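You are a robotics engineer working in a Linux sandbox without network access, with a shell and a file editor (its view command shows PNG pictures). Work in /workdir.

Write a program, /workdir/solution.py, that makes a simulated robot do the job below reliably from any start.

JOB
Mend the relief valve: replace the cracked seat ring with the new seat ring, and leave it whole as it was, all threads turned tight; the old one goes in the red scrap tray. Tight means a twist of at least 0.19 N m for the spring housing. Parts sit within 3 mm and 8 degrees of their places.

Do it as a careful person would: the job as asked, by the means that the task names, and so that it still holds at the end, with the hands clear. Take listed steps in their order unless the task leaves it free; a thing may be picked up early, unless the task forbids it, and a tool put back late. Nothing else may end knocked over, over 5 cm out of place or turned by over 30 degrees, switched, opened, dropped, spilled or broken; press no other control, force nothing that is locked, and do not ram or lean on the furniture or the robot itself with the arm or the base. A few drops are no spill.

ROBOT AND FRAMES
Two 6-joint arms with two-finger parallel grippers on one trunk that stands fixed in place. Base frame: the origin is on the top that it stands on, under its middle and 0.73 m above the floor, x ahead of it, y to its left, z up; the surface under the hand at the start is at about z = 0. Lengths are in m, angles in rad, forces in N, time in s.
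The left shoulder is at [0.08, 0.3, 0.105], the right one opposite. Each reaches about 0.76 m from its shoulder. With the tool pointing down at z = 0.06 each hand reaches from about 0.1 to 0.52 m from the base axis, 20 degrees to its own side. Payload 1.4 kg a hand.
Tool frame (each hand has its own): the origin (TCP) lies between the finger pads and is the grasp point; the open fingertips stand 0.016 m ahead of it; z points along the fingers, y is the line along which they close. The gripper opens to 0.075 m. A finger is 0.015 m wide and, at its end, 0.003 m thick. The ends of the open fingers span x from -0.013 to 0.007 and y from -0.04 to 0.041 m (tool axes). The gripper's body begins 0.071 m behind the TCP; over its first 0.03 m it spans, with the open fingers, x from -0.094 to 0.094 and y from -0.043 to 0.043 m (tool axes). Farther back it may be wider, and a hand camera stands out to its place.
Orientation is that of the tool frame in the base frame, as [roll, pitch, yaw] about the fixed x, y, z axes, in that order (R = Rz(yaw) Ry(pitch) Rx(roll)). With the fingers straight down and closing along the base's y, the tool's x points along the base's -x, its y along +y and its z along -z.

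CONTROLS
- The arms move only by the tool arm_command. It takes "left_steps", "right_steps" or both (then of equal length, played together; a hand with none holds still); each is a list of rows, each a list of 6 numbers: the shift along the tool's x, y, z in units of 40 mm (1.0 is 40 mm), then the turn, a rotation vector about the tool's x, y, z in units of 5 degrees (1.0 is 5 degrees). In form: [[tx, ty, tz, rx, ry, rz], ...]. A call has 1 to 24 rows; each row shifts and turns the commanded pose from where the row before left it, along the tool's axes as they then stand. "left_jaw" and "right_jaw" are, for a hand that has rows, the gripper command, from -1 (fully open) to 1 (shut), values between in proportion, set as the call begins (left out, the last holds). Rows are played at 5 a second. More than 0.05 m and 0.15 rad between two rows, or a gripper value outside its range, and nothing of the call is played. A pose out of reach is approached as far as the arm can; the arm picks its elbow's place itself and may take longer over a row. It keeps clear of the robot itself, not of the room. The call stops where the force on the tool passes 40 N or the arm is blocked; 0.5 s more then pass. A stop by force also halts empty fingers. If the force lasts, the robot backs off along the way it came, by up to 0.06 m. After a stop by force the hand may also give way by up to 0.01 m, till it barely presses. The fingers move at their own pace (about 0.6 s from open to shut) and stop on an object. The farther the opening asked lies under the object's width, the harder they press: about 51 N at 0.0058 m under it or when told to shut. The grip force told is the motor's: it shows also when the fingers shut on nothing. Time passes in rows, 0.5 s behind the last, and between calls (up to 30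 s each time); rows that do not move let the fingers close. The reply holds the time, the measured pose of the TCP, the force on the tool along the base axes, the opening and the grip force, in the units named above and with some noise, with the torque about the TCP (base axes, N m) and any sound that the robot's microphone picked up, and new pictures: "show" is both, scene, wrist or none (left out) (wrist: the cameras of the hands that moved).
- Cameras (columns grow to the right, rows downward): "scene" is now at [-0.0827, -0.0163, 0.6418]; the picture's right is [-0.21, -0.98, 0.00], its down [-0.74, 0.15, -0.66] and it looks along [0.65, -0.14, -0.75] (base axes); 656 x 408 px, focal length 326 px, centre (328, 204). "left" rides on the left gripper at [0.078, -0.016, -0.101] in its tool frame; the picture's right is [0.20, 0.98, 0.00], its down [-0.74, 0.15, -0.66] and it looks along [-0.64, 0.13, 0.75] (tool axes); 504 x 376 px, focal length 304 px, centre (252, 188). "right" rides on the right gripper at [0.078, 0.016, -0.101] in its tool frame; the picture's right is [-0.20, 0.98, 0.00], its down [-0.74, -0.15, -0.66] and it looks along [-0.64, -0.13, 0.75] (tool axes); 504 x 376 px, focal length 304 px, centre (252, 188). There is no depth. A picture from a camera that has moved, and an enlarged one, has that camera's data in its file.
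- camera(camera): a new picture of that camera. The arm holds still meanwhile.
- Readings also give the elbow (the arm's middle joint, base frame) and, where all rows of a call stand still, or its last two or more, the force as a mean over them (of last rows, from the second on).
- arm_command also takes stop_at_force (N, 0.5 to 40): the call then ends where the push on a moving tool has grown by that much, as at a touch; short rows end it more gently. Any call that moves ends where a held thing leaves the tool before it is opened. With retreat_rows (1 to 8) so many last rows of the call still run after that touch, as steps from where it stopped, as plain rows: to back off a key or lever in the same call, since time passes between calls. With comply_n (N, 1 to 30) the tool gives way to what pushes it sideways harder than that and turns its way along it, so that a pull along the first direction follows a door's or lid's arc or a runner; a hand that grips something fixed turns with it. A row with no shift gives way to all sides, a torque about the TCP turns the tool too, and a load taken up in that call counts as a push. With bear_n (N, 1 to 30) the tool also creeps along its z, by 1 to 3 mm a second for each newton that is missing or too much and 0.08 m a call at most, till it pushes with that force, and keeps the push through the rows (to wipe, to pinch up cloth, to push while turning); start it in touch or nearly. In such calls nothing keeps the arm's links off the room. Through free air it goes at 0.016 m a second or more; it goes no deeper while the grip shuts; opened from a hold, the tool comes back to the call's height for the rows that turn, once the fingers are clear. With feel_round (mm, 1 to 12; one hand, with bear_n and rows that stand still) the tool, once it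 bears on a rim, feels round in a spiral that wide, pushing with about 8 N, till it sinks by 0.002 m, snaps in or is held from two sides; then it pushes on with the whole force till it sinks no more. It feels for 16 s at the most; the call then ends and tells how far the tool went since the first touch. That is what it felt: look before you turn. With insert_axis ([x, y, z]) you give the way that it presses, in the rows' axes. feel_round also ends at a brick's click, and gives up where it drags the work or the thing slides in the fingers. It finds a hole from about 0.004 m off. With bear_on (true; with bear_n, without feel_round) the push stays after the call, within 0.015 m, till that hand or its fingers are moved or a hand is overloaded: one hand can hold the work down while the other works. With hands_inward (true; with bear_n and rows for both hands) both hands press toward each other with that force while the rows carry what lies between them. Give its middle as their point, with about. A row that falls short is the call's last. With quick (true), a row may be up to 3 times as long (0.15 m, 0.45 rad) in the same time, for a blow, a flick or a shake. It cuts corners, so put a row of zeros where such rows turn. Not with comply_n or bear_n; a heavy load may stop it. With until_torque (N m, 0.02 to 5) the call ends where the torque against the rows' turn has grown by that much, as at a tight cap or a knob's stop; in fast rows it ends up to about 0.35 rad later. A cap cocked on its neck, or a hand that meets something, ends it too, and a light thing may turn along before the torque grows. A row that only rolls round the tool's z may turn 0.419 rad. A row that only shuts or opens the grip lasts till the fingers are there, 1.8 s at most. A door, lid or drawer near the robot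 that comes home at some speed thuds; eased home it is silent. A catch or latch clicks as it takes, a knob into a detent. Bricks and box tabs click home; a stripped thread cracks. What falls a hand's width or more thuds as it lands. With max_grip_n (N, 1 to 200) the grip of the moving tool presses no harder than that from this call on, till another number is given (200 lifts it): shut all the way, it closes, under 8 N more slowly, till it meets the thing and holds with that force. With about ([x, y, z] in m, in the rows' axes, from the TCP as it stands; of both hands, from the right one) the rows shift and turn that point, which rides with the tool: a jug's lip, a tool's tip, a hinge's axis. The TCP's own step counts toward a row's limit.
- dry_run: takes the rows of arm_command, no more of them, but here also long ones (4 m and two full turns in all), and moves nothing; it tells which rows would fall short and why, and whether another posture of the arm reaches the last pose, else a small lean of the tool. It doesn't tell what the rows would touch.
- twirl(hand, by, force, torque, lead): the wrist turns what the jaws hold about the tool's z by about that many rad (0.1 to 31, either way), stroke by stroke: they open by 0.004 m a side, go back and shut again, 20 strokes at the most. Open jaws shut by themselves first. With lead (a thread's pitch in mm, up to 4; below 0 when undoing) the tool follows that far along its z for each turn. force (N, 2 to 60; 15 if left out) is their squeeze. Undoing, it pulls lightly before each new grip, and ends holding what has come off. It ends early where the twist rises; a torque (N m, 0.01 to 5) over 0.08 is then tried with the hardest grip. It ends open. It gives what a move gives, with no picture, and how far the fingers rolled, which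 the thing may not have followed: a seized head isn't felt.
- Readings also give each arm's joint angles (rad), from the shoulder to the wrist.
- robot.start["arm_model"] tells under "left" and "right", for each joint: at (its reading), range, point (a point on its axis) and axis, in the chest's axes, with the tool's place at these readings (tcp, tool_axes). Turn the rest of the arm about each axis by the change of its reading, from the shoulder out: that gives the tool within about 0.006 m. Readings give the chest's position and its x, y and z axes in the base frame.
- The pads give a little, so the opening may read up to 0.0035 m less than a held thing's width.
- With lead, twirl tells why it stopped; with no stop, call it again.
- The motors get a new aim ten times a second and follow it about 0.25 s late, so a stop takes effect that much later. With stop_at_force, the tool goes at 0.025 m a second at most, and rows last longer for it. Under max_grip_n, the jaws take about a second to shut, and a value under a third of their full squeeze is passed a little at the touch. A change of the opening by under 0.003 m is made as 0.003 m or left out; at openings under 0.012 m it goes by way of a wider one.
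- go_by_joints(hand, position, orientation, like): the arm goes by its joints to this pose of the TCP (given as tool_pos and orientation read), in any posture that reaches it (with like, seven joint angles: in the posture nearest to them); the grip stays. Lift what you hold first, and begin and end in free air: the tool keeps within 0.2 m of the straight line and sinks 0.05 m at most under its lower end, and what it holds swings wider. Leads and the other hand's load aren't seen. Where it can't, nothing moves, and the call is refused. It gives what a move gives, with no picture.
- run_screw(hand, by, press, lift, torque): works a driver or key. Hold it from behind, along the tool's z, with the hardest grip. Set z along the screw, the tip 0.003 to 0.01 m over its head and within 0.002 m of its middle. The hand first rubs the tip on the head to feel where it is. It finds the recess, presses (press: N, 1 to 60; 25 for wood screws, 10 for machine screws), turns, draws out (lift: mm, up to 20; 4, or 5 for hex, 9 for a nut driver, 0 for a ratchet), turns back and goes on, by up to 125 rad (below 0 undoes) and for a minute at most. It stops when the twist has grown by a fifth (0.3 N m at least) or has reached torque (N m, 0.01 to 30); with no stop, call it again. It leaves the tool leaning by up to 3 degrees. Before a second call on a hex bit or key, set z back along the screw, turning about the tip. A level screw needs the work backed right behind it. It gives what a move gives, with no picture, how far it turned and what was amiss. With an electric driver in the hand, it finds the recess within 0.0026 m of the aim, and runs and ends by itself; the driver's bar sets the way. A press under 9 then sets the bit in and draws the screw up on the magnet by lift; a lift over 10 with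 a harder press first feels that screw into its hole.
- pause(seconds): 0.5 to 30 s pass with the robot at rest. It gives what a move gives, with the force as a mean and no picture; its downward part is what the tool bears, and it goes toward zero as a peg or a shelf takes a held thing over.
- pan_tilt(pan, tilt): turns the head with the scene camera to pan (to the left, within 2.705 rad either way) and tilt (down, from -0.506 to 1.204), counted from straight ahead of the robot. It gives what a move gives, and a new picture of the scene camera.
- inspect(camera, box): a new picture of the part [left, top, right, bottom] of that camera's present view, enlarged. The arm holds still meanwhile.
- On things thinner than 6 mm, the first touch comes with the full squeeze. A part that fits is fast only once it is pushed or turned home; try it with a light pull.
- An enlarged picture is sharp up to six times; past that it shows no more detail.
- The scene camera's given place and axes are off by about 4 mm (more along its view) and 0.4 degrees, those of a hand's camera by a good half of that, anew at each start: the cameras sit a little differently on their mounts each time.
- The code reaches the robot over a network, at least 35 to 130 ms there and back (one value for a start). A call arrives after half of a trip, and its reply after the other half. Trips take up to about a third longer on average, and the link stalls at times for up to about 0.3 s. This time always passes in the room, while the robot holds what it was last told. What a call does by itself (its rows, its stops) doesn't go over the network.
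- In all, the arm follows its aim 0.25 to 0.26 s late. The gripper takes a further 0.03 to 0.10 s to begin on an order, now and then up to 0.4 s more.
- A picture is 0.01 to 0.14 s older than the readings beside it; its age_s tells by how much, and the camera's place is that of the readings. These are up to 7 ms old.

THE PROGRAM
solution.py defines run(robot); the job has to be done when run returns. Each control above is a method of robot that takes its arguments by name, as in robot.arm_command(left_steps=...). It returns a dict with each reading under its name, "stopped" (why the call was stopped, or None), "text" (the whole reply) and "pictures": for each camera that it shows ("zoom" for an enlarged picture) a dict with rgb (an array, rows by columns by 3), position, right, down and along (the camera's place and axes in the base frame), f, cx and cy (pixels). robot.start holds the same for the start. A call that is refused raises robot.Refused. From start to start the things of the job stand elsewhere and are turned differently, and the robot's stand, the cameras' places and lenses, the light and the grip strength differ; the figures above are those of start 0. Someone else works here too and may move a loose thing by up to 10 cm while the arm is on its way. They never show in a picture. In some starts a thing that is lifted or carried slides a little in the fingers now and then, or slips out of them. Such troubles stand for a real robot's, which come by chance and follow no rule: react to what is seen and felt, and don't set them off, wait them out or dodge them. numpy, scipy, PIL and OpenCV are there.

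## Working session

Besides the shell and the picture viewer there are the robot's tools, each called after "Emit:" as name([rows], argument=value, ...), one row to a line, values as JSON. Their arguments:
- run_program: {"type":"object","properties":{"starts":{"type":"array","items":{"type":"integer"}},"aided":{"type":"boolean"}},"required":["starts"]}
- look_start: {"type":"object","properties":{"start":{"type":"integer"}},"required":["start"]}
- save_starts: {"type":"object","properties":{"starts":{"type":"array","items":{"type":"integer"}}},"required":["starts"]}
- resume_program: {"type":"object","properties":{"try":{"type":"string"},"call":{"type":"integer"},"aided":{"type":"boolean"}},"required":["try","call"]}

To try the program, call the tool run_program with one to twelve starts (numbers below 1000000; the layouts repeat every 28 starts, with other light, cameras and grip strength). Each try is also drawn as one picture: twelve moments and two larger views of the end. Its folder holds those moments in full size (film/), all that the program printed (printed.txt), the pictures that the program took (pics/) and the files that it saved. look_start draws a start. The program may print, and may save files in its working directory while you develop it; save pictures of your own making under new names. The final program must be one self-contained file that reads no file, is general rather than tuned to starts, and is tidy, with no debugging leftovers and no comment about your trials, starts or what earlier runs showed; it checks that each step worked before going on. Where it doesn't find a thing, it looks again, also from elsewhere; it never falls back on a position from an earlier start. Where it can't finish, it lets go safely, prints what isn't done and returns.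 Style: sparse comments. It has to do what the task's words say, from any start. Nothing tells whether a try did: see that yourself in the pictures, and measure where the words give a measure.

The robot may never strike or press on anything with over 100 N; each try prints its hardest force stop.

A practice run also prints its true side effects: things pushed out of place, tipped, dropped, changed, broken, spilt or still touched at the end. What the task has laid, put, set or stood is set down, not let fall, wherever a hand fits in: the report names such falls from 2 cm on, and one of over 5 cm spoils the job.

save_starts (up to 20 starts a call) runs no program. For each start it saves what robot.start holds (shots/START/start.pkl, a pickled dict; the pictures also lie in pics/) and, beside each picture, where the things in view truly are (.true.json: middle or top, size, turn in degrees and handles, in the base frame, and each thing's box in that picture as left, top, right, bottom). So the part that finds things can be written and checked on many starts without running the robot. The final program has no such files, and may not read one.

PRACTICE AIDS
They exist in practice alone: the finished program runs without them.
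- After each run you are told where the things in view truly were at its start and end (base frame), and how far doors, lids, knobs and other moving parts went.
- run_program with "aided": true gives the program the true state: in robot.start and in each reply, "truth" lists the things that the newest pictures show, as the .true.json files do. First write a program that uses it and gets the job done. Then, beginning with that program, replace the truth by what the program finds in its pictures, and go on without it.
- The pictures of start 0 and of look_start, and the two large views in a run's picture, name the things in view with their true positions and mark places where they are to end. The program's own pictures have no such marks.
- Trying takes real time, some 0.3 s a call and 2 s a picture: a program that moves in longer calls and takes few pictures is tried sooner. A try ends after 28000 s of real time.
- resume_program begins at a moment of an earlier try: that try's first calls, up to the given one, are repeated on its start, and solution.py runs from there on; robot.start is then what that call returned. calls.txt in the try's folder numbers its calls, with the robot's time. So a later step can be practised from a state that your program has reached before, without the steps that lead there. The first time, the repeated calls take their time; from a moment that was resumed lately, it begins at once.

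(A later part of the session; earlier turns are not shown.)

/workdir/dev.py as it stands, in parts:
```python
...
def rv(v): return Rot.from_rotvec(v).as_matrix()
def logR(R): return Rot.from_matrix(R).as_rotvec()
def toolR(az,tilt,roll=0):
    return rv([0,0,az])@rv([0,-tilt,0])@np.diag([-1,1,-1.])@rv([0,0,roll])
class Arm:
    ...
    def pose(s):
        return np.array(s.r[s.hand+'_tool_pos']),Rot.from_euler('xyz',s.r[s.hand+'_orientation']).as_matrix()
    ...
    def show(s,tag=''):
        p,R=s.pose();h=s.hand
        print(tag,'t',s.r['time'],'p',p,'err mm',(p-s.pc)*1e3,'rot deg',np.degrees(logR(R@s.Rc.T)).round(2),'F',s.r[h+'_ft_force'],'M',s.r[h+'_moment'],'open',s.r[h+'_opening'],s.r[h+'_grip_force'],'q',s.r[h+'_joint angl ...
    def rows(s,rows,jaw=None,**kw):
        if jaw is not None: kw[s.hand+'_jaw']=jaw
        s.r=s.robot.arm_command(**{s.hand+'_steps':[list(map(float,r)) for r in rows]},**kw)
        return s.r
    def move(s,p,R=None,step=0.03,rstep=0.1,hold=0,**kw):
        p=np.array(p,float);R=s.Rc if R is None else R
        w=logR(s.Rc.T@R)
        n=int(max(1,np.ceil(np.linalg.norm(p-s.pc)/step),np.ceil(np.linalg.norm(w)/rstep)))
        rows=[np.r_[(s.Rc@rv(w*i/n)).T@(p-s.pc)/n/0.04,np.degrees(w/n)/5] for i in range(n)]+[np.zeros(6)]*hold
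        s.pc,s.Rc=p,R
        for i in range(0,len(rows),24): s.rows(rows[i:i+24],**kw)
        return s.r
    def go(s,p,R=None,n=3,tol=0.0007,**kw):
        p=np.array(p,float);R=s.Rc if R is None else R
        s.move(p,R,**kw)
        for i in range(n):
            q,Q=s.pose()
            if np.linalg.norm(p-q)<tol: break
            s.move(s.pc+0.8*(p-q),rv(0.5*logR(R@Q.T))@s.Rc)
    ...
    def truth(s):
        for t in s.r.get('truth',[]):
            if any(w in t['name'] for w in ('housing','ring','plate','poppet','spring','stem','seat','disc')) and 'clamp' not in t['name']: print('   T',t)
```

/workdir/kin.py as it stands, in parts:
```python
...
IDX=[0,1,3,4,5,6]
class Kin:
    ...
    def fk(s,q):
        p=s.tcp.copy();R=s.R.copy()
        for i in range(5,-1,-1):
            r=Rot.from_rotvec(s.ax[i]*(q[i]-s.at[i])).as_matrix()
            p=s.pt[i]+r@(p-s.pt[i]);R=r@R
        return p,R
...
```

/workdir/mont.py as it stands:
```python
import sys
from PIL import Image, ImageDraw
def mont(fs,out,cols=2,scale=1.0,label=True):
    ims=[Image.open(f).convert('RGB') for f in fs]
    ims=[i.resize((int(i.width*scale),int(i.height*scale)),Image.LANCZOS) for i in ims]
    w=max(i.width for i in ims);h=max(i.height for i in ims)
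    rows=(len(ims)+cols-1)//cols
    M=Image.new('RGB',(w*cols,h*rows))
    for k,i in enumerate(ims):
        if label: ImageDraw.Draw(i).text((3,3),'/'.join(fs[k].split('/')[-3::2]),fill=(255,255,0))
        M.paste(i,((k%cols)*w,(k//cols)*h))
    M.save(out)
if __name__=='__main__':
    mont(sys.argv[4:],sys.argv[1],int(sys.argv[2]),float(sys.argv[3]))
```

```bash
cd /workdir; cat > tmp/pl.py <<'EOF'
import pickle,sys,numpy as np,glob
sys.path.insert(0,'.')
from kin import *
from dev import logR
st=pickle.load(open('shots/2/start.pkl','rb'))
L=pickle.load(open('runs/008_start2/log.pkl','rb'))
k=Kin(st,'left')
prev=None
for l in L[:43]:
    p,R=k.fk(l[2])
    if prev is not None:
        print(l[1],'dp',' '.join('%5.1f'%x for x in (l[4]-prev[0])*1e3),' dcmd',' '.join('%5.1f'%x for x in (p-prev[2])*1e3),' dR',' '.join('%5.1f'%x for x in logR(l[5]@prev[1].T)*1e3),' dRc',' '.join('%5.1f'%x for x in logR(R@prev[3].T)*1e3),'| q',l[6], np.round((l[3]-np.array(l[6])[IDX])*1e3))
    prev=(l[4],l[5],p,R)
EOF
python3 tmp/pl.py; pip list 2>/dev/null
```

```text
ramp dp  -0.8   1.0  -0.9  dcmd  -1.0   0.5  -1.8  dR   0.3   5.3   2.0  dRc   5.4   8.5   3.4 | q [0.401, -0.487, 0.0, 1.918, 1.211, 1.574, 0.003] [-2.  0.  1.  1. -1. -1.]
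ramp dp  -1.4   0.2  -1.2  dcmd  -1.0   0.5  -1.7  dR   4.2  10.2   2.0  dRc   5.5   8.5   3.4 | q [0.403, -0.483, 0.0, 1.918, 1.22, 1.578, 0.009] [-1. -0.  1. -1. -2. -3.]
ramp dp  -1.2   0.8  -2.3  dcmd  -1.0   0.5  -1.7  dR   7.5   6.6   2.3  dRc   5.6   8.4   3.4 | q [0.405, -0.483, 0.0, 1.927, 1.22, 1.581, 0.009] [-0.  0. -1.  1.  1.  0.]
ramp dp  -0.3   0.6  -1.0  dcmd  -1.0   0.5  -1.7  dR   4.8   2.3   3.8  dRc   5.6   8.4   3.4 | q [0.408, -0.483, 0.0, 1.929, 1.222, 1.588, 0.012] [-1.  1. -1. -0. -0.  1.]
ramp dp  -1.5   0.4  -2.5  dcmd  -1.0   0.5  -1.7  dR   4.1  14.5   0.1  dRc   5.7   8.3   3.3 | q [0.408, -0.478, 0.0, 1.93, 1.229, 1.588, 0.016] [-2.  1.  2. -1. -2. -3.]
ramp dp  -0.9   0.6  -2.3  dcmd  -1.0   0.5  -1.7  dR   9.4  13.4   4.7  dRc   5.7   8.3   3.3 | q [0.41, -0.469, 0.0, 1.932, 1.236, 1.593, 0.019] [-1. -0.  1. -1. -1. -0.]
ramp dp  -0.7   1.0  -1.2  dcmd  -1.0   0.5  -1.7  dR   4.4   3.6   4.3  dRc   5.8   8.3   3.3 | q [0.41, -0.469, 0.0, 1.936, 1.237, 1.597, 0.023] [-1. -1.  1. -1. -1. -2.]
ramp dp  -1.6   0.1  -1.8  dcmd  -1.0   0.6  -1.6  dR   5.0   7.7   5.8  dRc   5.8   8.2   3.3 | q [0.415, -0.469, 0.0, 1.943, 1.241, 1.602, 0.031] [-0.  0. -1. -1.  0. -0.]
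ramp dp  -0.3  -0.1  -0.5  dcmd  -1.0   0.6  -1.6  dR   5.3   1.1   2.1  dRc   5.9   8.2   3.2 | q [0.421, -0.468, 0.0, 1.943, 1.241, 1.609, 0.037] [-0.  1. -0.  0.  1. -0.]
ramp dp   0.0   0.2  -0.7  dcmd   1.0  -0.6   1.6  dR  -0.2   4.4  -0.8  dRc  -5.9  -8.2  -3.2 | q [0.419, -0.464, 0.0, 1.943, 1.244, 1.607, 0.035] [-2. -1.  1. -2. -1. -1.]
ramp dp   0.1   0.1   0.2  dcmd   1.0  -0.6   1.6  dR  -0.4  -0.9   2.0  dRc  -5.8  -8.2  -3.3 | q [0.419, -0.464, 0.0, 1.943, 1.243, 1.609, 0.037] [-2. -1.  0. -1. -2. -2.]
ramp dp   0.0  -0.2   0.0  dcmd   1.0  -0.5   1.7  dR  -2.5   1.0   0.8  dRc  -5.8  -8.3  -3.3 | q [0.415, -0.464, 0.0, 1.941, 1.244, 1.604, 0.037] [ 1. -1.  2. -2.  0. -1.]
ramp dp  -0.1   0.4   0.5  dcmd   1.0  -0.5   1.7  dR  -0.4  -0.9  -6.0  dRc  -5.7  -8.3  -3.3 | q [0.414, -0.466, 0.0, 1.941, 1.243, 1.602, 0.03] [-1. -0.  1. -0. -1. -3.]
ramp dp   0.4  -0.1   0.9  dcmd   1.0  -0.5   1.7  dR  -3.6  -4.0  -3.8  dRc  -5.7  -8.3  -3.3 | q [0.41, -0.469, 0.0, 1.941, 1.241, 1.595, 0.023] [-0.  0. -0.  0.  1. -1.]
ramp dp   0.5   0.1   1.0  dcmd   1.0  -0.5   1.7  dR  -5.8  -9.5  -0.8  dRc  -5.6  -8.4  -3.4 | q [0.41, -0.475, 0.0, 1.941, 1.237, 1.595, 0.023] [-4. -1.  2. -2. -2. -4.]
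ramp dp  -0.1  -0.3   0.8  dcmd   1.0  -0.5   1.7  dR  -2.0  -2.4  -4.4  dRc  -5.6  -8.4  -3.4 | q [0.407, -0.478, 0.0, 1.941, 1.236, 1.59, 0.016] [-0.  0.  0. -0.  1. -1.]
ramp dp   0.9  -0.4   1.6  dcmd   1.0  -0.5   1.7  dR -10.9  -5.3  -1.9  dRc  -5.5  -8.5  -3.4 | q [0.4, -0.48, 0.0, 1.937, 1.234, 1.58, 0.01] [-2. -1.  1. -2. -1. -0.]
ramp dp   1.2  -0.9   1.3  dcmd   1.0  -0.5   1.8  dR  -2.9 -11.8  -0.1  dRc  -5.4  -8.5  -3.4 | q [0.401, -0.483, 0.0, 1.936, 1.225, 1.581, 0.01] [ 1. -2.  2. -0.  2.  2.]
ramp dp   0.8  -0.2   2.0  dcmd   1.0  -0.5   1.8  dR  -6.0  -5.1  -5.8  dRc  -5.4  -8.6  -3.4 | q [0.398, -0.485, 0.0, 1.932, 1.223, 1.574, 0.005] [-1. -1.  0.  1.  0. -1.]
ramp dp   1.2  -0.3   2.4  dcmd   0.9  -0.5   1.8  dR  -4.6 -11.1  -2.0  dRc  -5.3  -8.6  -3.4 | q [0.398, -0.489, 0.0, 1.927, 1.222, 1.574, 0.003] [-3. -0.  0. -1. -1. -2.]
ramp dp   1.2  -0.9   0.8  dcmd   0.9  -0.5   1.8  dR  -2.7  -6.5  -0.0  dRc  -5.2  -8.7  -3.5 | q [0.398, -0.49, 0.0, 1.925, 1.216, 1.574, 0.003] [-0.  0.  1. -1. -0. -0.]
ramp dp   1.0  -1.0   2.7  dcmd   0.9  -0.5   1.8  dR  -9.6 -15.5 -11.5  dRc  -5.2  -8.7  -3.5 | q [0.396, -0.497, 0.0, 1.923, 1.21, 1.566, -0.007] [-1. -1.  1. -3. -2. -1.]
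ramp dp   0.9  -0.3   2.1  dcmd   0.9  -0.4   1.9  dR  -2.8  -6.4  -2.0  dRc  -5.1  -8.8  -3.5 | q [0.394, -0.499, 0.0, 1.918, 1.208, 1.562, -0.01] [ 0.  1. -0. -1.  1. -1.]
ramp dp   0.9  -0.3   1.4  dcmd   0.9  -0.4   1.9  dR  -2.8  -6.4  -2.0  dRc  -5.1  -8.8  -3.5 | q [0.394, -0.499, 0.0, 1.915, 1.204, 1.562, -0.012] [-1. -0. -0.  0. -1. -1.]
ramp dp   0.8  -0.4   2.3  dcmd   0.9  -0.4   1.9  dR  -6.4 -10.3  -4.0  dRc  -5.0  -8.9  -3.5 | q [0.393, -0.503, 0.0, 1.909, 1.201, 1.557, -0.017] [-3. -1.  2. -1. -1. -1.]
ramp dp   0.4   0.0   0.1  dcmd  -0.9   0.4  -1.9  dR   0.8  -2.5   2.0  dRc   5.0   8.9   3.5 | q [0.393, -0.503, 0.0, 1.911, 1.199, 1.56, -0.016] [-1. -1.  1. -1. -1. -0.]
ramp dp   0.4   0.1  -0.1  dcmd  -0.9   0.4  -1.9  dR  -4.7   2.0   0.9  dRc   5.1   8.8   3.5 | q [0.387, -0.503, 0.0, 1.911, 1.199, 1.553, -0.016] [-2.  0.  1. -2. -1. -2.]
ramp dp  -0.1  -0.2  -0.1  dcmd  -0.9   0.4  -1.9  dR   1.6  -0.7   1.0  dRc   5.1   8.8   3.5 | q [0.389, -0.503, 0.0, 1.911, 1.199, 1.557, -0.016] [-0. -0.  1. -2. -1.  1.]
ramp dp  -0.1   0.2  -0.2  dcmd  -0.9   0.5  -1.8  dR   4.0   0.5   2.0  dRc   5.2   8.7   3.5 | q [0.393, -0.503, 0.0, 1.911, 1.199, 1.562, -0.01] [-1.  1.  1. -1. -0. -3.]
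ramp dp  -0.4   0.1  -0.6  dcmd  -0.9   0.5  -1.8  dR  -0.4   3.4   4.0  dRc   5.2   8.7   3.5 | q [0.393, -0.501, 0.0, 1.911, 1.201, 1.562, -0.007] [-1. -1.  2. -2.  0. -2.]
ramp dp  -1.2   0.7  -3.1  dcmd  -0.9   0.5  -1.8  dR   9.4  17.7   1.0  dRc   5.3   8.6   3.4 | q [0.394, -0.494, 0.0, 1.915, 1.208, 1.566, -0.007] [-1.  1.  0.  0. -1. -1.]
ramp dp   0.0  -0.2  -0.3  dcmd  -1.0   0.5  -1.8  dR  -1.2   1.6   1.0  dRc   5.4   8.6   3.4 | q [0.394, -0.492, 0.0, 1.916, 1.208, 1.564, -0.005] [-2.  0. -0. -0. -0. -1.]
ramp dp  -1.3   0.7  -2.5  dcmd  -1.0   0.5  -1.8  dR  10.4  13.0   0.5  dRc   5.4   8.5   3.4 | q [0.398, -0.487, 0.0, 1.918, 1.215, 1.571, -0.003] [-2.  1.  0.  0. -1. -2.]
ramp dp  -0.9   0.7  -1.7  dcmd  -1.0   0.5  -1.7  dR   6.8   4.7   2.4  dRc   5.5   8.5   3.4 | q [0.401, -0.487, 0.0, 1.925, 1.216, 1.578, 0.0] [-2.  1. -2.  1. -2. -2.]
ramp dp   0.0   0.1  -1.1  dcmd  -1.0   0.5  -1.7  dR   3.6   3.9   4.9  dRc   5.6   8.4   3.4 | q [0.403, -0.483, 0.0, 1.925, 1.218, 1.583, 0.005] [-1.  0.  0. -1. -2. -1.]
ramp dp  -1.2   0.1  -1.6  dcmd  -1.0   0.5  -1.7  dR   2.2   9.9   6.1  dRc   5.6   8.4   3.4 | q [0.405, -0.48, 0.0, 1.925, 1.225, 1.583, 0.012] [-1.  1.  2. -3.  0. -0.]
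ramp dp  -1.5   0.6  -1.3  dcmd  -1.0   0.5  -1.7  dR   4.1  12.4   4.6  dRc   5.7   8.3   3.3 | q [0.405, -0.475, 0.0, 1.927, 1.232, 1.585, 0.017] [-1.  0. -0. -1. -1. -1.]
ramp dp  -1.3   0.5  -2.7  dcmd  -1.0   0.5  -1.7  dR   5.5   6.4   3.3  dRc   5.7   8.3   3.3 | q [0.408, -0.476, 0.0, 1.936, 1.232, 1.59, 0.023] [-1.  0.  0. -2. -0. -2.]
ramp dp  -1.1   0.7  -1.9  dcmd  -1.0   0.5  -1.7  dR   6.7   7.0   2.7  dRc   5.8   8.3   3.3 | q [0.412, -0.475, 0.0, 1.941, 1.234, 1.597, 0.026] [-2.  0.  0. -1. -2. -1.]
hold dp   0.0  -0.1  -0.1  dcmd   0.0   0.0   0.0  dR   0.0   0.0   0.0  dRc   0.0   0.0   0.0 | q [0.412, -0.475, 0.0, 1.941, 1.234, 1.597, 0.026] [-2.  0.  1. -1. -2. -1.]
hold dp  -0.1   0.0   0.0  dcmd   0.0   0.0   0.0  dR   0.0   0.0   0.0  dRc   0.0   0.0   0.0 | q [0.412, -0.475, 0.0, 1.941, 1.234, 1.597, 0.026] [-1.  0.  1. -1. -2. -1.]
hold dp   0.0   0.0  -0.1  dcmd   0.0   0.0   0.0  dR   0.0   0.0   0.0  dRc   0.0   0.0   0.0 | q [0.412, -0.475, 0.0, 1.941, 1.234, 1.597, 0.026] [-1.  0.  1. -1. -2. -1.]
```

```bash
cd /workdir; cat > tmp/k.py <<'EOF'
import pickle,sys,numpy as np,glob
sys.path.insert(0,'.')
from kin import *
from dev import logR
for s in (2,3):
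  st=pickle.load(open(f'shots/{s}/start.pkl','rb'))
  L=pickle.load(open(f'runs/008_start{s}/log.pkl','rb'))
  for hand in ('left','right'):
    k=Kin(st,hand);E=[];T=[]
    for l in L:
        if l[0]!=hand: continue
        q=l[3];p,R=k.fk(q);J=np.zeros((6,6))
        for j in range(6):
            d=np.zeros(6);d[j]=1e-5;a,b=k.fk(q+d);J[:3,j]=(a-p)/1e-5;J[3:,j]=logR(b@R.T)/1e-5
        E.append(l[2]-l[3]);T.append(-J.T@np.r_[l[7],l[8]])
    E=np.array(E);T=np.array(T)
    print(s,hand,[np.round(np.polyfit(E[:,j],T[:,j],1),2) for j in range(6)],[round(np.corrcoef(E[:,j],T[:,j])[0,1],2) for j in range(6)])
    print('   band',np.round(np.percentile(E,[15,85],axis=0)*1e3,1))
EOF
python3 tmp/k.py
cat > solution.py <<'EOF'
import sys,os
sys.path.insert(0,'/workdir')
from dev import *
def run(robot):
    V=np.array([0.33,0.18])
    a=Arm(robot,'left');b=Arm(robot,'right')
    a.pc=np.r_[0.2,0.2,0.24];a.Rc=toolR(-0.5,0.45)
    az=b.az(V);u=np.array([np.cos(az),np.sin(az)])
    b.pc=np.r_[V-0.05*u,0.11];b.Rc=toolR(az,0.7)
    # park housing
    a.move([0.2,0.21,0.10],toolR(-0.5,0.45),step=0.015);a.show()
    for i in range(8):
        a.move(a.pc-[0,0,0.004]);a.show('down')
    a.rows([np.zeros(6)]*2,jaw=-1,show='wrist');a.truth()
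    a.move(a.pc-a.Rc[:,2]*0.05);a.move([0.2,0.28,0.22],toolR(-0.5,0.3),show='both');a.truth()
    # right looks at the valve from several places
    for d,z,t in ((0.03,0.10,0.5),(0.03,0.07,0.7),(0.0,0.085,0.6)):
        b.go(np.r_[V-d*u,z],toolR(az,t));b.show()
        robot.camera(camera='right')
        for box in ([168,0,336,125],[168,100,336,225]): robot.inspect(camera='right',box=box)
    # left looks at right fingers from the side
    a.move([0.25,0.25,0.17],toolR(-0.6,0.5),show='both')
    robot.inspect(camera='left',box=[126,0,378,188])
EOF
```

```text
2 left [array([15.65, -0.  ]), array([26.56, -0.03]), array([69.43,  0.02]), array([21.4 , -0.02]), array([-9.32, -0.01]), array([9.28, 0.01])] [np.float64(0.29), np.float64(0.44), np.float64(0.7), np.float64(0.45), np.float64(-0.35), np.float64(0.62)]
   band [[ -4.3  -5.5 -10.3 -11.3  -8.5  -6.6]
 [  4.1   6.5   7.2   9.9   6.9   7.1]]
2 right [array([35.47,  0.04]), array([32.17, -0.1 ]), array([94.68,  0.06]), array([19.81, -0.11]), array([-7.3 , -0.01]), array([ 7.37, -0.  ])] [np.float64(0.56), np.float64(0.53), np.float64(0.71), np.float64(0.37), np.float64(-0.5), np.float64(0.69)]
   band [[ -5.   -8.8 -11.9  -9.2  -9.4  -7.9]
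 [  3.4   9.8   5.1  12.    9.8   9.4]]
3 left [array([4.75, 0.04]), array([24.66, -0.04]), array([71.64,  0.15]), array([20.84, -0.06]), array([-0.91, -0.02]), array([6.48, 0.01])] [np.float64(0.12), np.float64(0.44), np.float64(0.64), np.float64(0.46), np.float64(-0.05), np.float64(0.51)]
   band [[ -4.6  -5.6 -10.7  -7.6  -9.6  -5.9]
 [  3.8   7.8   5.6  12.5  10.3   7.2]]
3 right [array([40.93, -0.05]), array([30.34, -0.05]), array([82.36, -0.08]), array([13.52,  0.  ]), array([-9.72,  0.  ]), array([ 9.71, -0.  ])] [np.float64(0.68), np.float64(0.53), np.float64(0.69), np.float64(0.26), np.float64(-0.55), np.float64(0.74)]
   band [[ -3.3  -9.6  -9.7 -12.6  -8.   -5.7]
 [  5.6   9.4   7.8   9.1   9.5   7.6]]
```

Emit:
resume_program(try="runs/007_start1", call=143, aided=true)

```text
start 1: the program ran to its end; ended at 266 s after 35 calls; force stops 0; side effects: none; picture: runs/009_start1/film.png
truly, at the start (base frame, m): new seat ring middle [0.235, 0.106, 0.006], turned 126.0 degrees; spring housing middle [0.33, 0.18, 0.097], turned -90.0 degrees; scrap top [0.329, -0.14, 0.004], turned -97.0 degrees; ear defenders middle [0.42, -0.31, 0.041], turned -78.0 degrees; small parts board middle [0.34, 0.4, 0.015], turned -90.0 degrees; red scrap tray middle [0.329, -0.14, 0.018], turned -97.0 degrees; relief valve leaflet middle [0.56, 0.105, 0.133], turned -101.0 degrees; hex key set middle [0.54, 0.6, 0.014], turned -80.0 degrees; spring clamp middle [0.369, 0.7, 0.012], turned -20.0 degrees
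truly, at the end (base frame, m): new seat ring middle [0.235, 0.106, 0.006], turned 126.0 degrees; valve poppet middle [0.33, 0.18, 0.101], turned -90.0 degrees; spring plate middle [0.33, 0.18, 0.086], turned -90.0 degrees; valve spring middle [0.33, 0.18, 0.105], turned -90.0 degrees; spring button middle [0.329, 0.18, 0.128], turned -90.0 degrees; spring housing middle [0.196, 0.214, 0.047], turned 140.0 degrees; cracked seat ring middle [0.33, 0.18, 0.068], turned -90.0 degrees; scrap top [0.329, -0.14, 0.004], turned -97.0 degrees; small parts board middle [0.34, 0.4, 0.015], turned -90.0 degrees; relief valve leaflet middle [0.56, 0.105, 0.133], turned -101.0 degrees; red scrap tray middle [0.329, -0.14, 0.018], turned -97.0 degrees
8, 0.101], 'size': [0.028, 0.028, 0.063], 'yaw': -90.0, 'tilt': 0, 'foot_top_z': [0.069, 0.132]}
   T {'name': 'spring plate', 'centre': [0.33, 0.18, 0.086], 'size': [0.026, 0.026, 0.009], 'yaw': -90.0, 'tilt': 0, 'foot_top_z': [0.081, 0.09]}
   T {'name': 'valve spring', 'centre': [0.33, 0.18, 0.105], 'size': [0.023, 0.023, 0.035], 'yaw': -90.0, 'tilt': 0, 'foot_top_z': [0.087, 0.122]}
   T {'name': 'spring button', 'centre': [0.329, 0.18, 0.128], 'size': [0.026, 0.026, 0.018], 'yaw': -90.0, 'tilt': 0, 'foot_top_z': [0.119, 0.137]}
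   T {'name': 'spring housing', 'centre': [0.196, 0.214, 0.047], 'size': [0.045, 0.045, 0.093], 'yaw': 140.0, 'tilt': 0, 'foot_top_z': [0.0, 0.093]}
   T {'name': 'cracked seat ring', 'centre': [0.33, 0.18, 0.068], 'size': [0.025, 0.025, 0.012], 'yaw': -90.0, 'tilt': 0, 'foot_top_z': [0.062, 0.074]}
   T {'name': 'new seat ring', 'centre': [0.235, 0.106, 0.006], 'size': [0.025, 0.025, 0.012], 'yaw': 126.0, 'tilt': 0, 'foot_top_z': [0.0, 0.012]}
   T {'name': 'valve poppet', 'centre': [0.33, 0.18, 0.101], 'size': [0.028, 0.028, 0.063], 'yaw': -90.0, 'tilt': 0, 'foot_top_z': [0.069, 0.132]}
   T {'name': 'spring plate', 'centre': [0.33, 0.18, 0.086], 'size': [0.026, 0.026, 0.009], 'yaw': -90.0, 'tilt': 0, 'foot_top_z': [0.081, 0.09]}
   T {'name': 'valve spring', 'centre': [0.33, 0.18, 0.105], 'size': [0.023, 0.023, 0.035], 'yaw': -90.0, 'tilt': 0, 'foot_top_z': [0.087, 0.122]}
   T {'name': 'spring button', 'centre': [0.329, 0.18, 0.128], 'size': [0.026, 0.026, 0.018], 'yaw': -90.0, 'tilt': 0, 'foot_top_z': [0.119, 0.137]}
   T {'name': 'spring housing', 'centre': [0.196, 0.214, 0.047], 'size': [0.045, 0.045, 0.093], 'yaw': 140.0, 'tilt': 0, 'foot_top_z': [0.0, 0.093]}
   T {'name': 'cracked seat ring', 'centre': [0.33, 0.18, 0.068], 'size': [0.025, 0.025, 0.012], 'yaw': -90.0, 'tilt': 0, 'foot_top_z': [0.062, 0.074]}
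 t 257.4 p [0.3158 0.1534 0.1001] err mm [ 3.1666 -2.1793  5.62  ] rot deg [ 0.25 -0.66 -0.31] F [-2.5, -6.1, -1.8] M [0.04, -0.04, 0.0] open 0.075 0.1 q [1.058, 0.717, 0.0, 0.981, 0.944, 1.574, 0.0] stop None
 t 261.0 p [0.3158 0.1546 0.071 ] err mm [ 0.4466 -1.3793 -9.64  ] rot deg [-1.01  0.59 -0.24] F [4.2, 6.0, -0.6] M [-0.07, 0.06, -0.07] open 0.075 0.0 q [1.058, 0.529, 0.0, 1.484, 0.429, 1.571, 0.0] stop None
 t 264.3 p [0.3306 0.1807 0.084 ] err mm [2.12 1.58 1.8 ] rot deg [ 0.09 -0.54 -0.12] F [-0.5, -1.1, 0.3] M [0.01, -0.05, -0.01] open 0.075 0.0 q [1.059, 0.752, 0.0, 1.023, 0.768, 1.574, 0.0] stop None
```

```bash
cd /workdir; d=$(ls -d runs/* | tail -1); grep -v 'new seat' $d/printed.txt | sed 's/ q \[.*//' | cut -c1-170 | head -80; tail -3 $d/calls.txt; python3 mont.py tmp/a.png 4 0.75 $(ls $d/pics/*.png | tail -n 15)
```

```text
 t 244.5 p [0.196  0.2128 0.0995] err mm [-4.   2.8 -0.5] rot deg [1.15 1.72 0.51] F [1.3, -1.8, 2.5] M [0.3, 0.34, 0.09] open 0.0442 27.2
down t 245.3 p [0.1959 0.2128 0.0995] err mm [-4.1  2.8  3.5] rot deg [1.15 1.72 0.51] F [1.7, -4.4, 2.6] M [0.42, 0.64, 0.11] open 0.0442 26.6
down t 246.0 p [0.1959 0.2128 0.0995] err mm [-4.1  2.8  7.5] rot deg [1.15 1.72 0.51] F [0.8, -3.3, 1.8] M [0.53, 0.78, 0.12] open 0.0442 27.1
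down t 246.8 p [0.1959 0.2128 0.0995] err mm [-4.1  2.8 11.5] rot deg [1.15 1.72 0.51] F [2.9, -2.5, 3.0] M [0.55, 0.8, 0.16] open 0.0442 27.6
down t 247.5 p [0.1959 0.2128 0.0995] err mm [-4.1  2.8 15.5] rot deg [1.15 1.72 0.51] F [2.2, -3.9, 3.7] M [0.59, 0.81, 0.15] open 0.0442 27.2
down t 248.3 p [0.1959 0.2128 0.0995] err mm [-4.1  2.8 19.5] rot deg [1.14 1.73 0.63] F [2.5, -2.9, 3.1] M [0.57, 0.81, 0.17] open 0.0442 27.3
down t 249.0 p [0.196  0.2128 0.0995] err mm [-4.   2.8 23.5] rot deg [1.14 1.73 0.63] F [2.8, -2.8, 3.3] M [0.52, 0.78, 0.13] open 0.0442 27.0
down t 249.8 p [0.196  0.2128 0.0995] err mm [-4.   2.8 27.5] rot deg [1.14 1.73 0.63] F [1.8, -2.9, 3.4] M [0.57, 0.78, 0.17] open 0.0442 26.5
down t 250.5 p [0.196  0.2128 0.0995] err mm [-4.   2.8 31.5] rot deg [1.14 1.73 0.63] F [2.4, -3.7, 2.7] M [0.58, 0.83, 0.14] open 0.0442 27.1
   T {'name': 'valve poppet', 'centre': [0.33, 0.18, 0.101], 'size': [0.028, 0.028, 0.063], 'yaw': -90.0, 'tilt': 0, 'foot_top_z': [0.069, 0.132]}
   T {'name': 'spring plate', 'centre': [0.33, 0.18, 0.086], 'size': [0.026, 0.026, 0.009], 'yaw': -90.0, 'tilt': 0, 'foot_top_z': [0.081, 0.09]}
   T {'name': 'valve spring', 'centre': [0.33, 0.18, 0.105], 'size': [0.023, 0.023, 0.035], 'yaw': -90.0, 'tilt': 0, 'foot_top_z': [0.087, 0.122]}
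   T {'name': 'spring button', 'centre': [0.329, 0.18, 0.128], 'size': [0.026, 0.026, 0.018], 'yaw': -90.0, 'tilt': 0, 'foot_top_z': [0.119, 0.137]}
   T {'name': 'spring housing', 'centre': [0.196, 0.214, 0.047], 'size': [0.045, 0.045, 0.093], 'yaw': 140.0, 'tilt': 0, 'foot_top_z': [0.0, 0.093]}
   T {'name': 'cracked seat ring', 'centre': [0.33, 0.18, 0.068], 'size': [0.025, 0.025, 0.012], 'yaw': -90.0, 'tilt': 0, 'foot_top_z': [0.062, 0.074]}
   T {'name': 'valve poppet', 'centre': [0.33, 0.18, 0.101], 'size': [0.028, 0.028, 0.063], 'yaw': -90.0, 'tilt': 0, 'foot_top_z': [0.069, 0.132]}
   T {'name': 'spring plate', 'centre': [0.33, 0.18, 0.086], 'size': [0.026, 0.026, 0.009], 'yaw': -90.0, 'tilt': 0, 'foot_top_z': [0.081, 0.09]}
   T {'name': 'valve spring', 'centre': [0.33, 0.18, 0.105], 'size': [0.023, 0.023, 0.035], 'yaw': -90.0, 'tilt': 0, 'foot_top_z': [0.087, 0.122]}
   T {'name': 'spring button', 'centre': [0.329, 0.18, 0.128], 'size': [0.026, 0.026, 0.018], 'yaw': -90.0, 'tilt': 0, 'foot_top_z': [0.119, 0.137]}
   T {'name': 'spring housing', 'centre': [0.196, 0.214, 0.047], 'size': [0.045, 0.045, 0.093], 'yaw': 140.0, 'tilt': 0, 'foot_top_z': [0.0, 0.093]}
   T {'name': 'cracked seat ring', 'centre': [0.33, 0.18, 0.068], 'size': [0.025, 0.025, 0.012], 'yaw': -90.0, 'tilt': 0, 'foot_top_z': [0.062, 0.074]}
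 t 257.4 p [0.3158 0.1534 0.1001] err mm [ 3.1666 -2.1793  5.62  ] rot deg [ 0.25 -0.66 -0.31] F [-2.5, -6.1, -1.8] M [0.04, -0.04, 0.0] open 0.075 0.1
 t 261.0 p [0.3158 0.1546 0.071 ] err mm [ 0.4466 -1.3793 -9.64  ] rot deg [-1.01  0.59 -0.24] F [4.2, 6.0, -0.6] M [-0.07, 0.06, -0.07] open 0.075 0.0
 t 264.3 p [0.3306 0.1807 0.084 ] err mm [2.12 1.58 1.8 ] rot deg [ 0.09 -0.54 -0.12] F [-0.5, -1.1, 0.3] M [0.01, -0.05, -0.01] open 0.075 0.0
176 264.5 s inspect
177 265.6 s arm_command
178 265.7 s inspect
```

View /workdir/tmp/a.png

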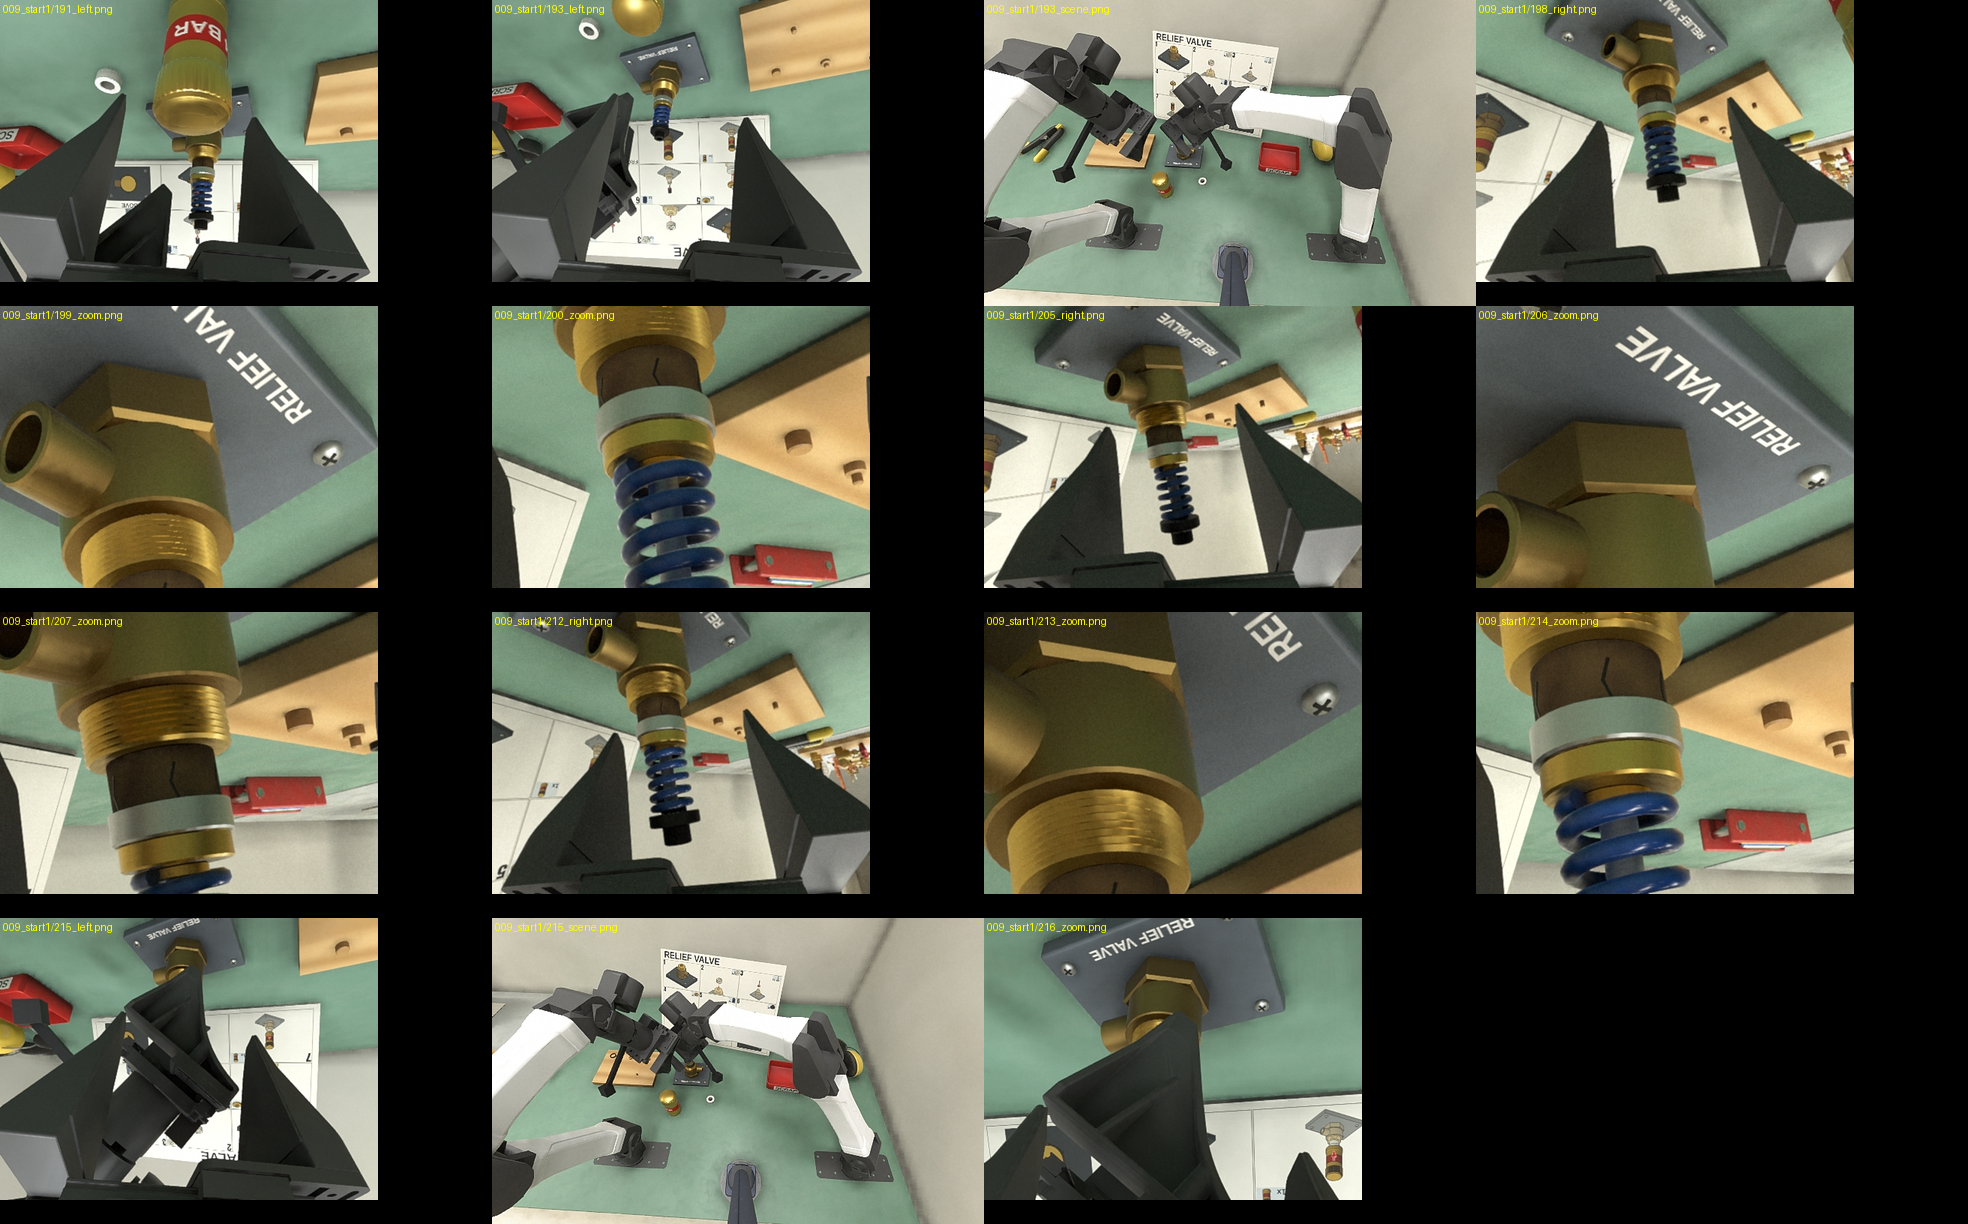

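```bash
cd /workdir; cat > solution.py <<'EOF'
import sys,os
sys.path.insert(0,'/workdir')
from dev import *
def run(robot):
    V=np.array([0.33,0.18])
    a=Arm(robot,'left');b=Arm(robot,'right')
    az=b.az(V);u=np.array([np.cos(az),np.sin(az)])
    a.pc=np.r_[0.25,0.25,0.17];a.Rc=toolR(-0.6,0.5)
    p,R=b.pose()
    b.pc=p-np.array([2.12,1.58,1.8])*1e-3;b.Rc=rv(-np.radians([0.09,-0.54,-0.12]))@R
    a.move([0.3,0.33,0.17],toolR(-0.2,0.3))
    for box in ([120,110,220,185],[290,100,390,175]): robot.inspect(camera='right',box=box)
    b.rows([np.zeros(6)]*2,jaw=1,max_grip_n=15,show='wrist');b.show('grip')
    robot.inspect(camera='right',box=[168,100,336,225])
    for i in range(6):
        b.move(b.pc+[0,0,0.004]);b.show('up')
    b.r=robot.camera(camera='right');b.truth()
    robot.inspect(camera='right',box=[168,60,336,185])
    b.move(b.pc+[0,0,0.02],step=0.005)
    b.move(np.r_[V-0.06*u,0.16],toolR(az,0.7),step=0.01,show='both');b.truth()
    a.move([0.29,0.25,0.12],toolR(-1.0,0.7,0));a.show()
    a.r=robot.camera(camera='left');a.truth()
    for box in ([168,60,336,185],[50,150,300,337],[150,150,400,337]): robot.inspect(camera='left',box=box)
    a.move([0.30,0.22,0.12],toolR(a.az(V),0.1,0));a.show()
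    a.r=robot.camera(camera='left')
    for box in ([168,60,336,185],): robot.inspect(camera='left',box=box)
EOF
```

```text
(no output)
```

Emit:
resume_program(try="runs/009_start1", call=178, aided=true)

```text
start 1: the program ran to its end; ended at 285 s after 23 calls; force stops 0; side effects: rf poppet is still touched; picture: runs/010_start1/film.png
truly, at the start (base frame, m): new seat ring middle [0.235, 0.106, 0.006], turned 126.0 degrees; spring housing middle [0.33, 0.18, 0.097], turned -90.0 degrees; scrap top [0.329, -0.14, 0.004], turned -97.0 degrees; ear defenders middle [0.42, -0.31, 0.041], turned -78.0 degrees; small parts board middle [0.34, 0.4, 0.015], turned -90.0 degrees; red scrap tray middle [0.329, -0.14, 0.018], turned -97.0 degrees; relief valve leaflet middle [0.56, 0.105, 0.133], turned -101.0 degrees; hex key set middle [0.54, 0.6, 0.014], turned -80.0 degrees; spring clamp middle [0.369, 0.7, 0.012], turned -20.0 degrees
truly, at the end (base frame, m): new seat ring middle [0.235, 0.106, 0.006], turned 126.0 degrees; valve poppet middle [0.331, 0.091, 0.159], turned -97.0 degrees; spring plate middle [0.332, 0.091, 0.144], turned -97.0 degrees; valve spring middle [0.331, 0.091, 0.163], turned -97.0 degrees; spring button middle [0.328, 0.093, 0.186], turned -97.0 degrees; spring housing middle [0.196, 0.214, 0.047], turned 140.0 degrees; cracked seat ring middle [0.33, 0.18, 0.068], turned -91.0 degrees; scrap top [0.329, -0.14, 0.004], turned -97.0 degrees; relief valve leaflet middle [0.56, 0.105, 0.133], turned -101.0 degrees; small parts board middle [0.34, 0.4, 0.015], turned -90.0 degrees; red scrap tray middle [0.329, -0.14, 0.018], turned -97.0 degrees; ear defenders middle [0.42, -0.31, 0.041], turned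 -78.0 degrees

   T {'name': 'new seat ring', 'centre': [0.235, 0.106, 0.006], 'size': [0.025, 0.025, 0.012], 'yaw': 126.0, 'tilt': 0, 'foot_top_z': [0.0, 0.012]}
   T {'name': 'valve poppet', 'centre': [0.293, 0.126, 0.167], 'size': [0.028, 0.028, 0.063], 'yaw': -88.0, 'tilt': 3, 'foot_top_z': [0.134, 0.2]}
   T {'name': 'spring plate', 'centre': [0.294, 0.126, 0.152], 'size': [0.026, 0.026, 0.009], 'yaw': -88.0, 'tilt': 3, 'foot_top_z': [0.147, 0.158]}
   T {'name': 'valve spring', 'centre': [0.294, 0.125, 0.171], 'size': [0.023, 0.023, 0.035], 'yaw': -88.0, 'tilt': 3, 'foot_top_z': [0.153, 0.189]}
   T {'name': 'spring button', 'centre': [0.293, 0.124, 0.194], 'size': [0.026, 0.026, 0.018], 'yaw': -88.0, 'tilt': 3, 'foot_top_z': [0.184, 0.204]}
   T {'name': 'spring housing', 'centre': [0.196, 0.214, 0.047], 'size': [0.045, 0.045, 0.093], 'yaw': 140.0, 'tilt': 0, 'foot_top_z': [0.0, 0.093]}
   T {'name': 'cracked seat ring', 'centre': [0.33, 0.18, 0.068], 'size': [0.025, 0.025, 0.012], 'yaw': -91.0, 'tilt': 0, 'foot_top_z': [0.062, 0.074]}
 t 282.3 p [0.2912 0.2308 0.1235] err mm [  1.2 -19.2   3.5] rot deg [-1.1  -1.77  1.26] F [3.0, 1.1, 3.6] M [0.03, 0.13, 0.1] open 0.075 0.1 q [0.028, -0.48, 0.0, 2.281, 0.848, 1.004, -0.808] stop None
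   T {'name': 'new seat ring', 'centre': [0.235, 0.106, 0.006], 'size': [0.025, 0.025, 0.012], 'yaw': 126.0, 'tilt': 0, 'foot_top_z': [0.0, 0.012]}
   T {'name': 'valve poppet', 'centre': [0.293, 0.126, 0.167], 'size': [0.028, 0.028, 0.063], 'yaw': -88.0, 'tilt': 3, 'foot_top_z': [0.134, 0.2]}
   T {'name': 'spring plate', 'centre': [0.294, 0.126, 0.152], 'size': [0.026, 0.026, 0.009], 'yaw': -88.0, 'tilt': 3, 'foot_top_z': [0.146, 0.158]}
   T {'name': 'valve spring', 'centre': [0.293, 0.125, 0.171], 'size': [0.023, 0.023, 0.035], 'yaw': -88.0, 'tilt': 3, 'foot_top_z': [0.153, 0.189]}
   T {'name': 'spring button', 'centre': [0.293, 0.124, 0.194], 'size': [0.026, 0.026, 0.018], 'yaw': -88.0, 'tilt': 3, 'foot_top_z': [0.184, 0.204]}
   T {'name': 'spring housing', 'centre': [0.196, 0.214, 0.047], 'size': [0.045, 0.045, 0.093], 'yaw': 140.0, 'tilt': 0, 'foot_top_z': [0.0, 0.093]}
   T {'name': 'cracked seat ring', 'centre': [0.33, 0.18, 0.068], 'size': [0.025, 0.025, 0.012], 'yaw': -91.0, 'tilt': 0, 'foot_top_z': [0.062, 0.074]}
 t 284.8 p [0.2596 0.2199 0.1291] err mm [-40.4  -0.1   9.1] rot deg [ 2.09  5.79 -3.14] F [-12.0, 8.9, -1.5] M [-0.6, -0.68, -0.61] open 0.075 0.0 q [0.391, -0.044, 0.0, 1.854, 1.34, 1.56, -0.082] stop None
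```

```bash
cd /workdir; d=$(ls -d runs/* | tail -1); grep -v 'new seat\|housing' $d/printed.txt | sed 's/ q \[.*//' | cut -c1-170 | head -80; tail -3 $d/calls.txt; python3 mont.py tmp/a.png 4 0.9 $(ls $d/pics/*.png | tail -n 14)
```

```text
grip t 271.5 p [0.3352 0.1761 0.081 ] err mm [ 6.82 -2.82 -1.2 ] rot deg [-0.64 -0.89 -0.97] F [0.1, -0.9, -0.6] M [0.07, -0.03, -0.02] open 0.0268 12.8
up t 272.5 p [0.3352 0.176  0.0818] err mm [ 6.82 -2.92 -4.4 ] rot deg [-0.69 -0.87 -0.97] F [-1.2, -6.3, -3.1] M [0.13, -0.04, 0.01] open 0.0268 13.1
up t 273.3 p [0.3343 0.1751 0.0854] err mm [ 5.92 -3.82 -4.8 ] rot deg [-0.89 -0.64 -0.9 ] F [-3.3, -5.7, -2.9] M [0.07, -0.13, -0.09] open 0.0268 13.4
up t 274.0 p [0.3329 0.1735 0.0893] err mm [ 4.52 -5.42 -4.9 ] rot deg [-1.32 -0.35 -0.86] F [-2.3, -5.1, -3.0] M [0.02, -0.16, -0.07] open 0.0268 13.0
up t 274.8 p [0.3322 0.1744 0.095 ] err mm [ 3.82 -4.52 -3.2 ] rot deg [-1.12 -0.24 -0.62] F [-2.2, -6.3, -3.1] M [0.02, -0.11, -0.02] open 0.0268 12.6
up t 275.6 p [0.3311 0.1735 0.0964] err mm [ 2.72 -5.42 -5.8 ] rot deg [-1.28  0.07 -0.55] F [-2.8, -6.4, -3.7] M [0.0, -0.12, -0.06] open 0.0268 12.9
up t 276.3 p [0.3314 0.1745 0.1032] err mm [ 3.02 -4.42 -3.  ] rot deg [-0.93 -0.13 -0.5 ] F [-2.0, -5.9, -3.8] M [0.04, -0.13, -0.04] open 0.0268 13.4
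   T {'name': 'valve poppet', 'centre': [0.325, 0.179, 0.123], 'size': [0.028, 0.028, 0.063], 'yaw': -88.0, 'tilt': 1, 'foot_top_z': [0.091, 0.154]}
   T {'name': 'spring plate', 'centre': [0.325, 0.179, 0.108], 'size': [0.026, 0.026, 0.009], 'yaw': -89.0, 'tilt': 1, 'foot_top_z': [0.103, 0.112]}
   T {'name': 'valve spring', 'centre': [0.326, 0.179, 0.127], 'size': [0.023, 0.023, 0.035], 'yaw': -89.0, 'tilt': 1, 'foot_top_z': [0.109, 0.144]}
   T {'name': 'spring button', 'centre': [0.326, 0.179, 0.15], 'size': [0.026, 0.026, 0.018], 'yaw': -89.0, 'tilt': 1, 'foot_top_z': [0.141, 0.159]}
   T {'name': 'cracked seat ring', 'centre': [0.33, 0.18, 0.068], 'size': [0.025, 0.025, 0.012], 'yaw': -91.0, 'tilt': 0, 'foot_top_z': [0.062, 0.074]}
   T {'name': 'valve poppet', 'centre': [0.293, 0.126, 0.167], 'size': [0.028, 0.028, 0.063], 'yaw': -88.0, 'tilt': 3, 'foot_top_z': [0.134, 0.2]}
   T {'name': 'spring plate', 'centre': [0.294, 0.126, 0.152], 'size': [0.026, 0.026, 0.009], 'yaw': -88.0, 'tilt': 3, 'foot_top_z': [0.147, 0.158]}
   T {'name': 'valve spring', 'centre': [0.294, 0.125, 0.171], 'size': [0.023, 0.023, 0.035], 'yaw': -88.0, 'tilt': 3, 'foot_top_z': [0.153, 0.189]}
   T {'name': 'spring button', 'centre': [0.293, 0.124, 0.194], 'size': [0.026, 0.026, 0.018], 'yaw': -88.0, 'tilt': 3, 'foot_top_z': [0.184, 0.204]}
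   T {'name': 'cracked seat ring', 'centre': [0.33, 0.18, 0.068], 'size': [0.025, 0.025, 0.012], 'yaw': -91.0, 'tilt': 0, 'foot_top_z': [0.062, 0.074]}
 t 282.3 p [0.2912 0.2308 0.1235] err mm [  1.2 -19.2   3.5] rot deg [-1.1  -1.77  1.26] F [3.0, 1.1, 3.6] M [0.03, 0.13, 0.1] open 0.075 0.1
   T {'name': 'valve poppet', 'centre': [0.293, 0.126, 0.167], 'size': [0.028, 0.028, 0.063], 'yaw': -88.0, 'tilt': 3, 'foot_top_z': [0.134, 0.2]}
   T {'name': 'spring plate', 'centre': [0.294, 0.126, 0.152], 'size': [0.026, 0.026, 0.009], 'yaw': -88.0, 'tilt': 3, 'foot_top_z': [0.146, 0.158]}
   T {'name': 'valve spring', 'centre': [0.293, 0.125, 0.171], 'size': [0.023, 0.023, 0.035], 'yaw': -88.0, 'tilt': 3, 'foot_top_z': [0.153, 0.189]}
   T {'name': 'spring button', 'centre': [0.293, 0.124, 0.194], 'size': [0.026, 0.026, 0.018], 'yaw': -88.0, 'tilt': 3, 'foot_top_z': [0.184, 0.204]}
   T {'name': 'cracked seat ring', 'centre': [0.33, 0.18, 0.068], 'size': [0.025, 0.025, 0.012], 'yaw': -91.0, 'tilt': 0, 'foot_top_z': [0.062, 0.074]}
 t 284.8 p [0.2596 0.2199 0.1291] err mm [-40.4  -0.1   9.1] rot deg [ 2.09  5.79 -3.14] F [-12.0, 8.9, -1.5] M [-0.6, -0.68, -0.61] open 0.075 0.0
199 284.8 s arm_command
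200 284.9 s camera
201 284.9 s inspect
```

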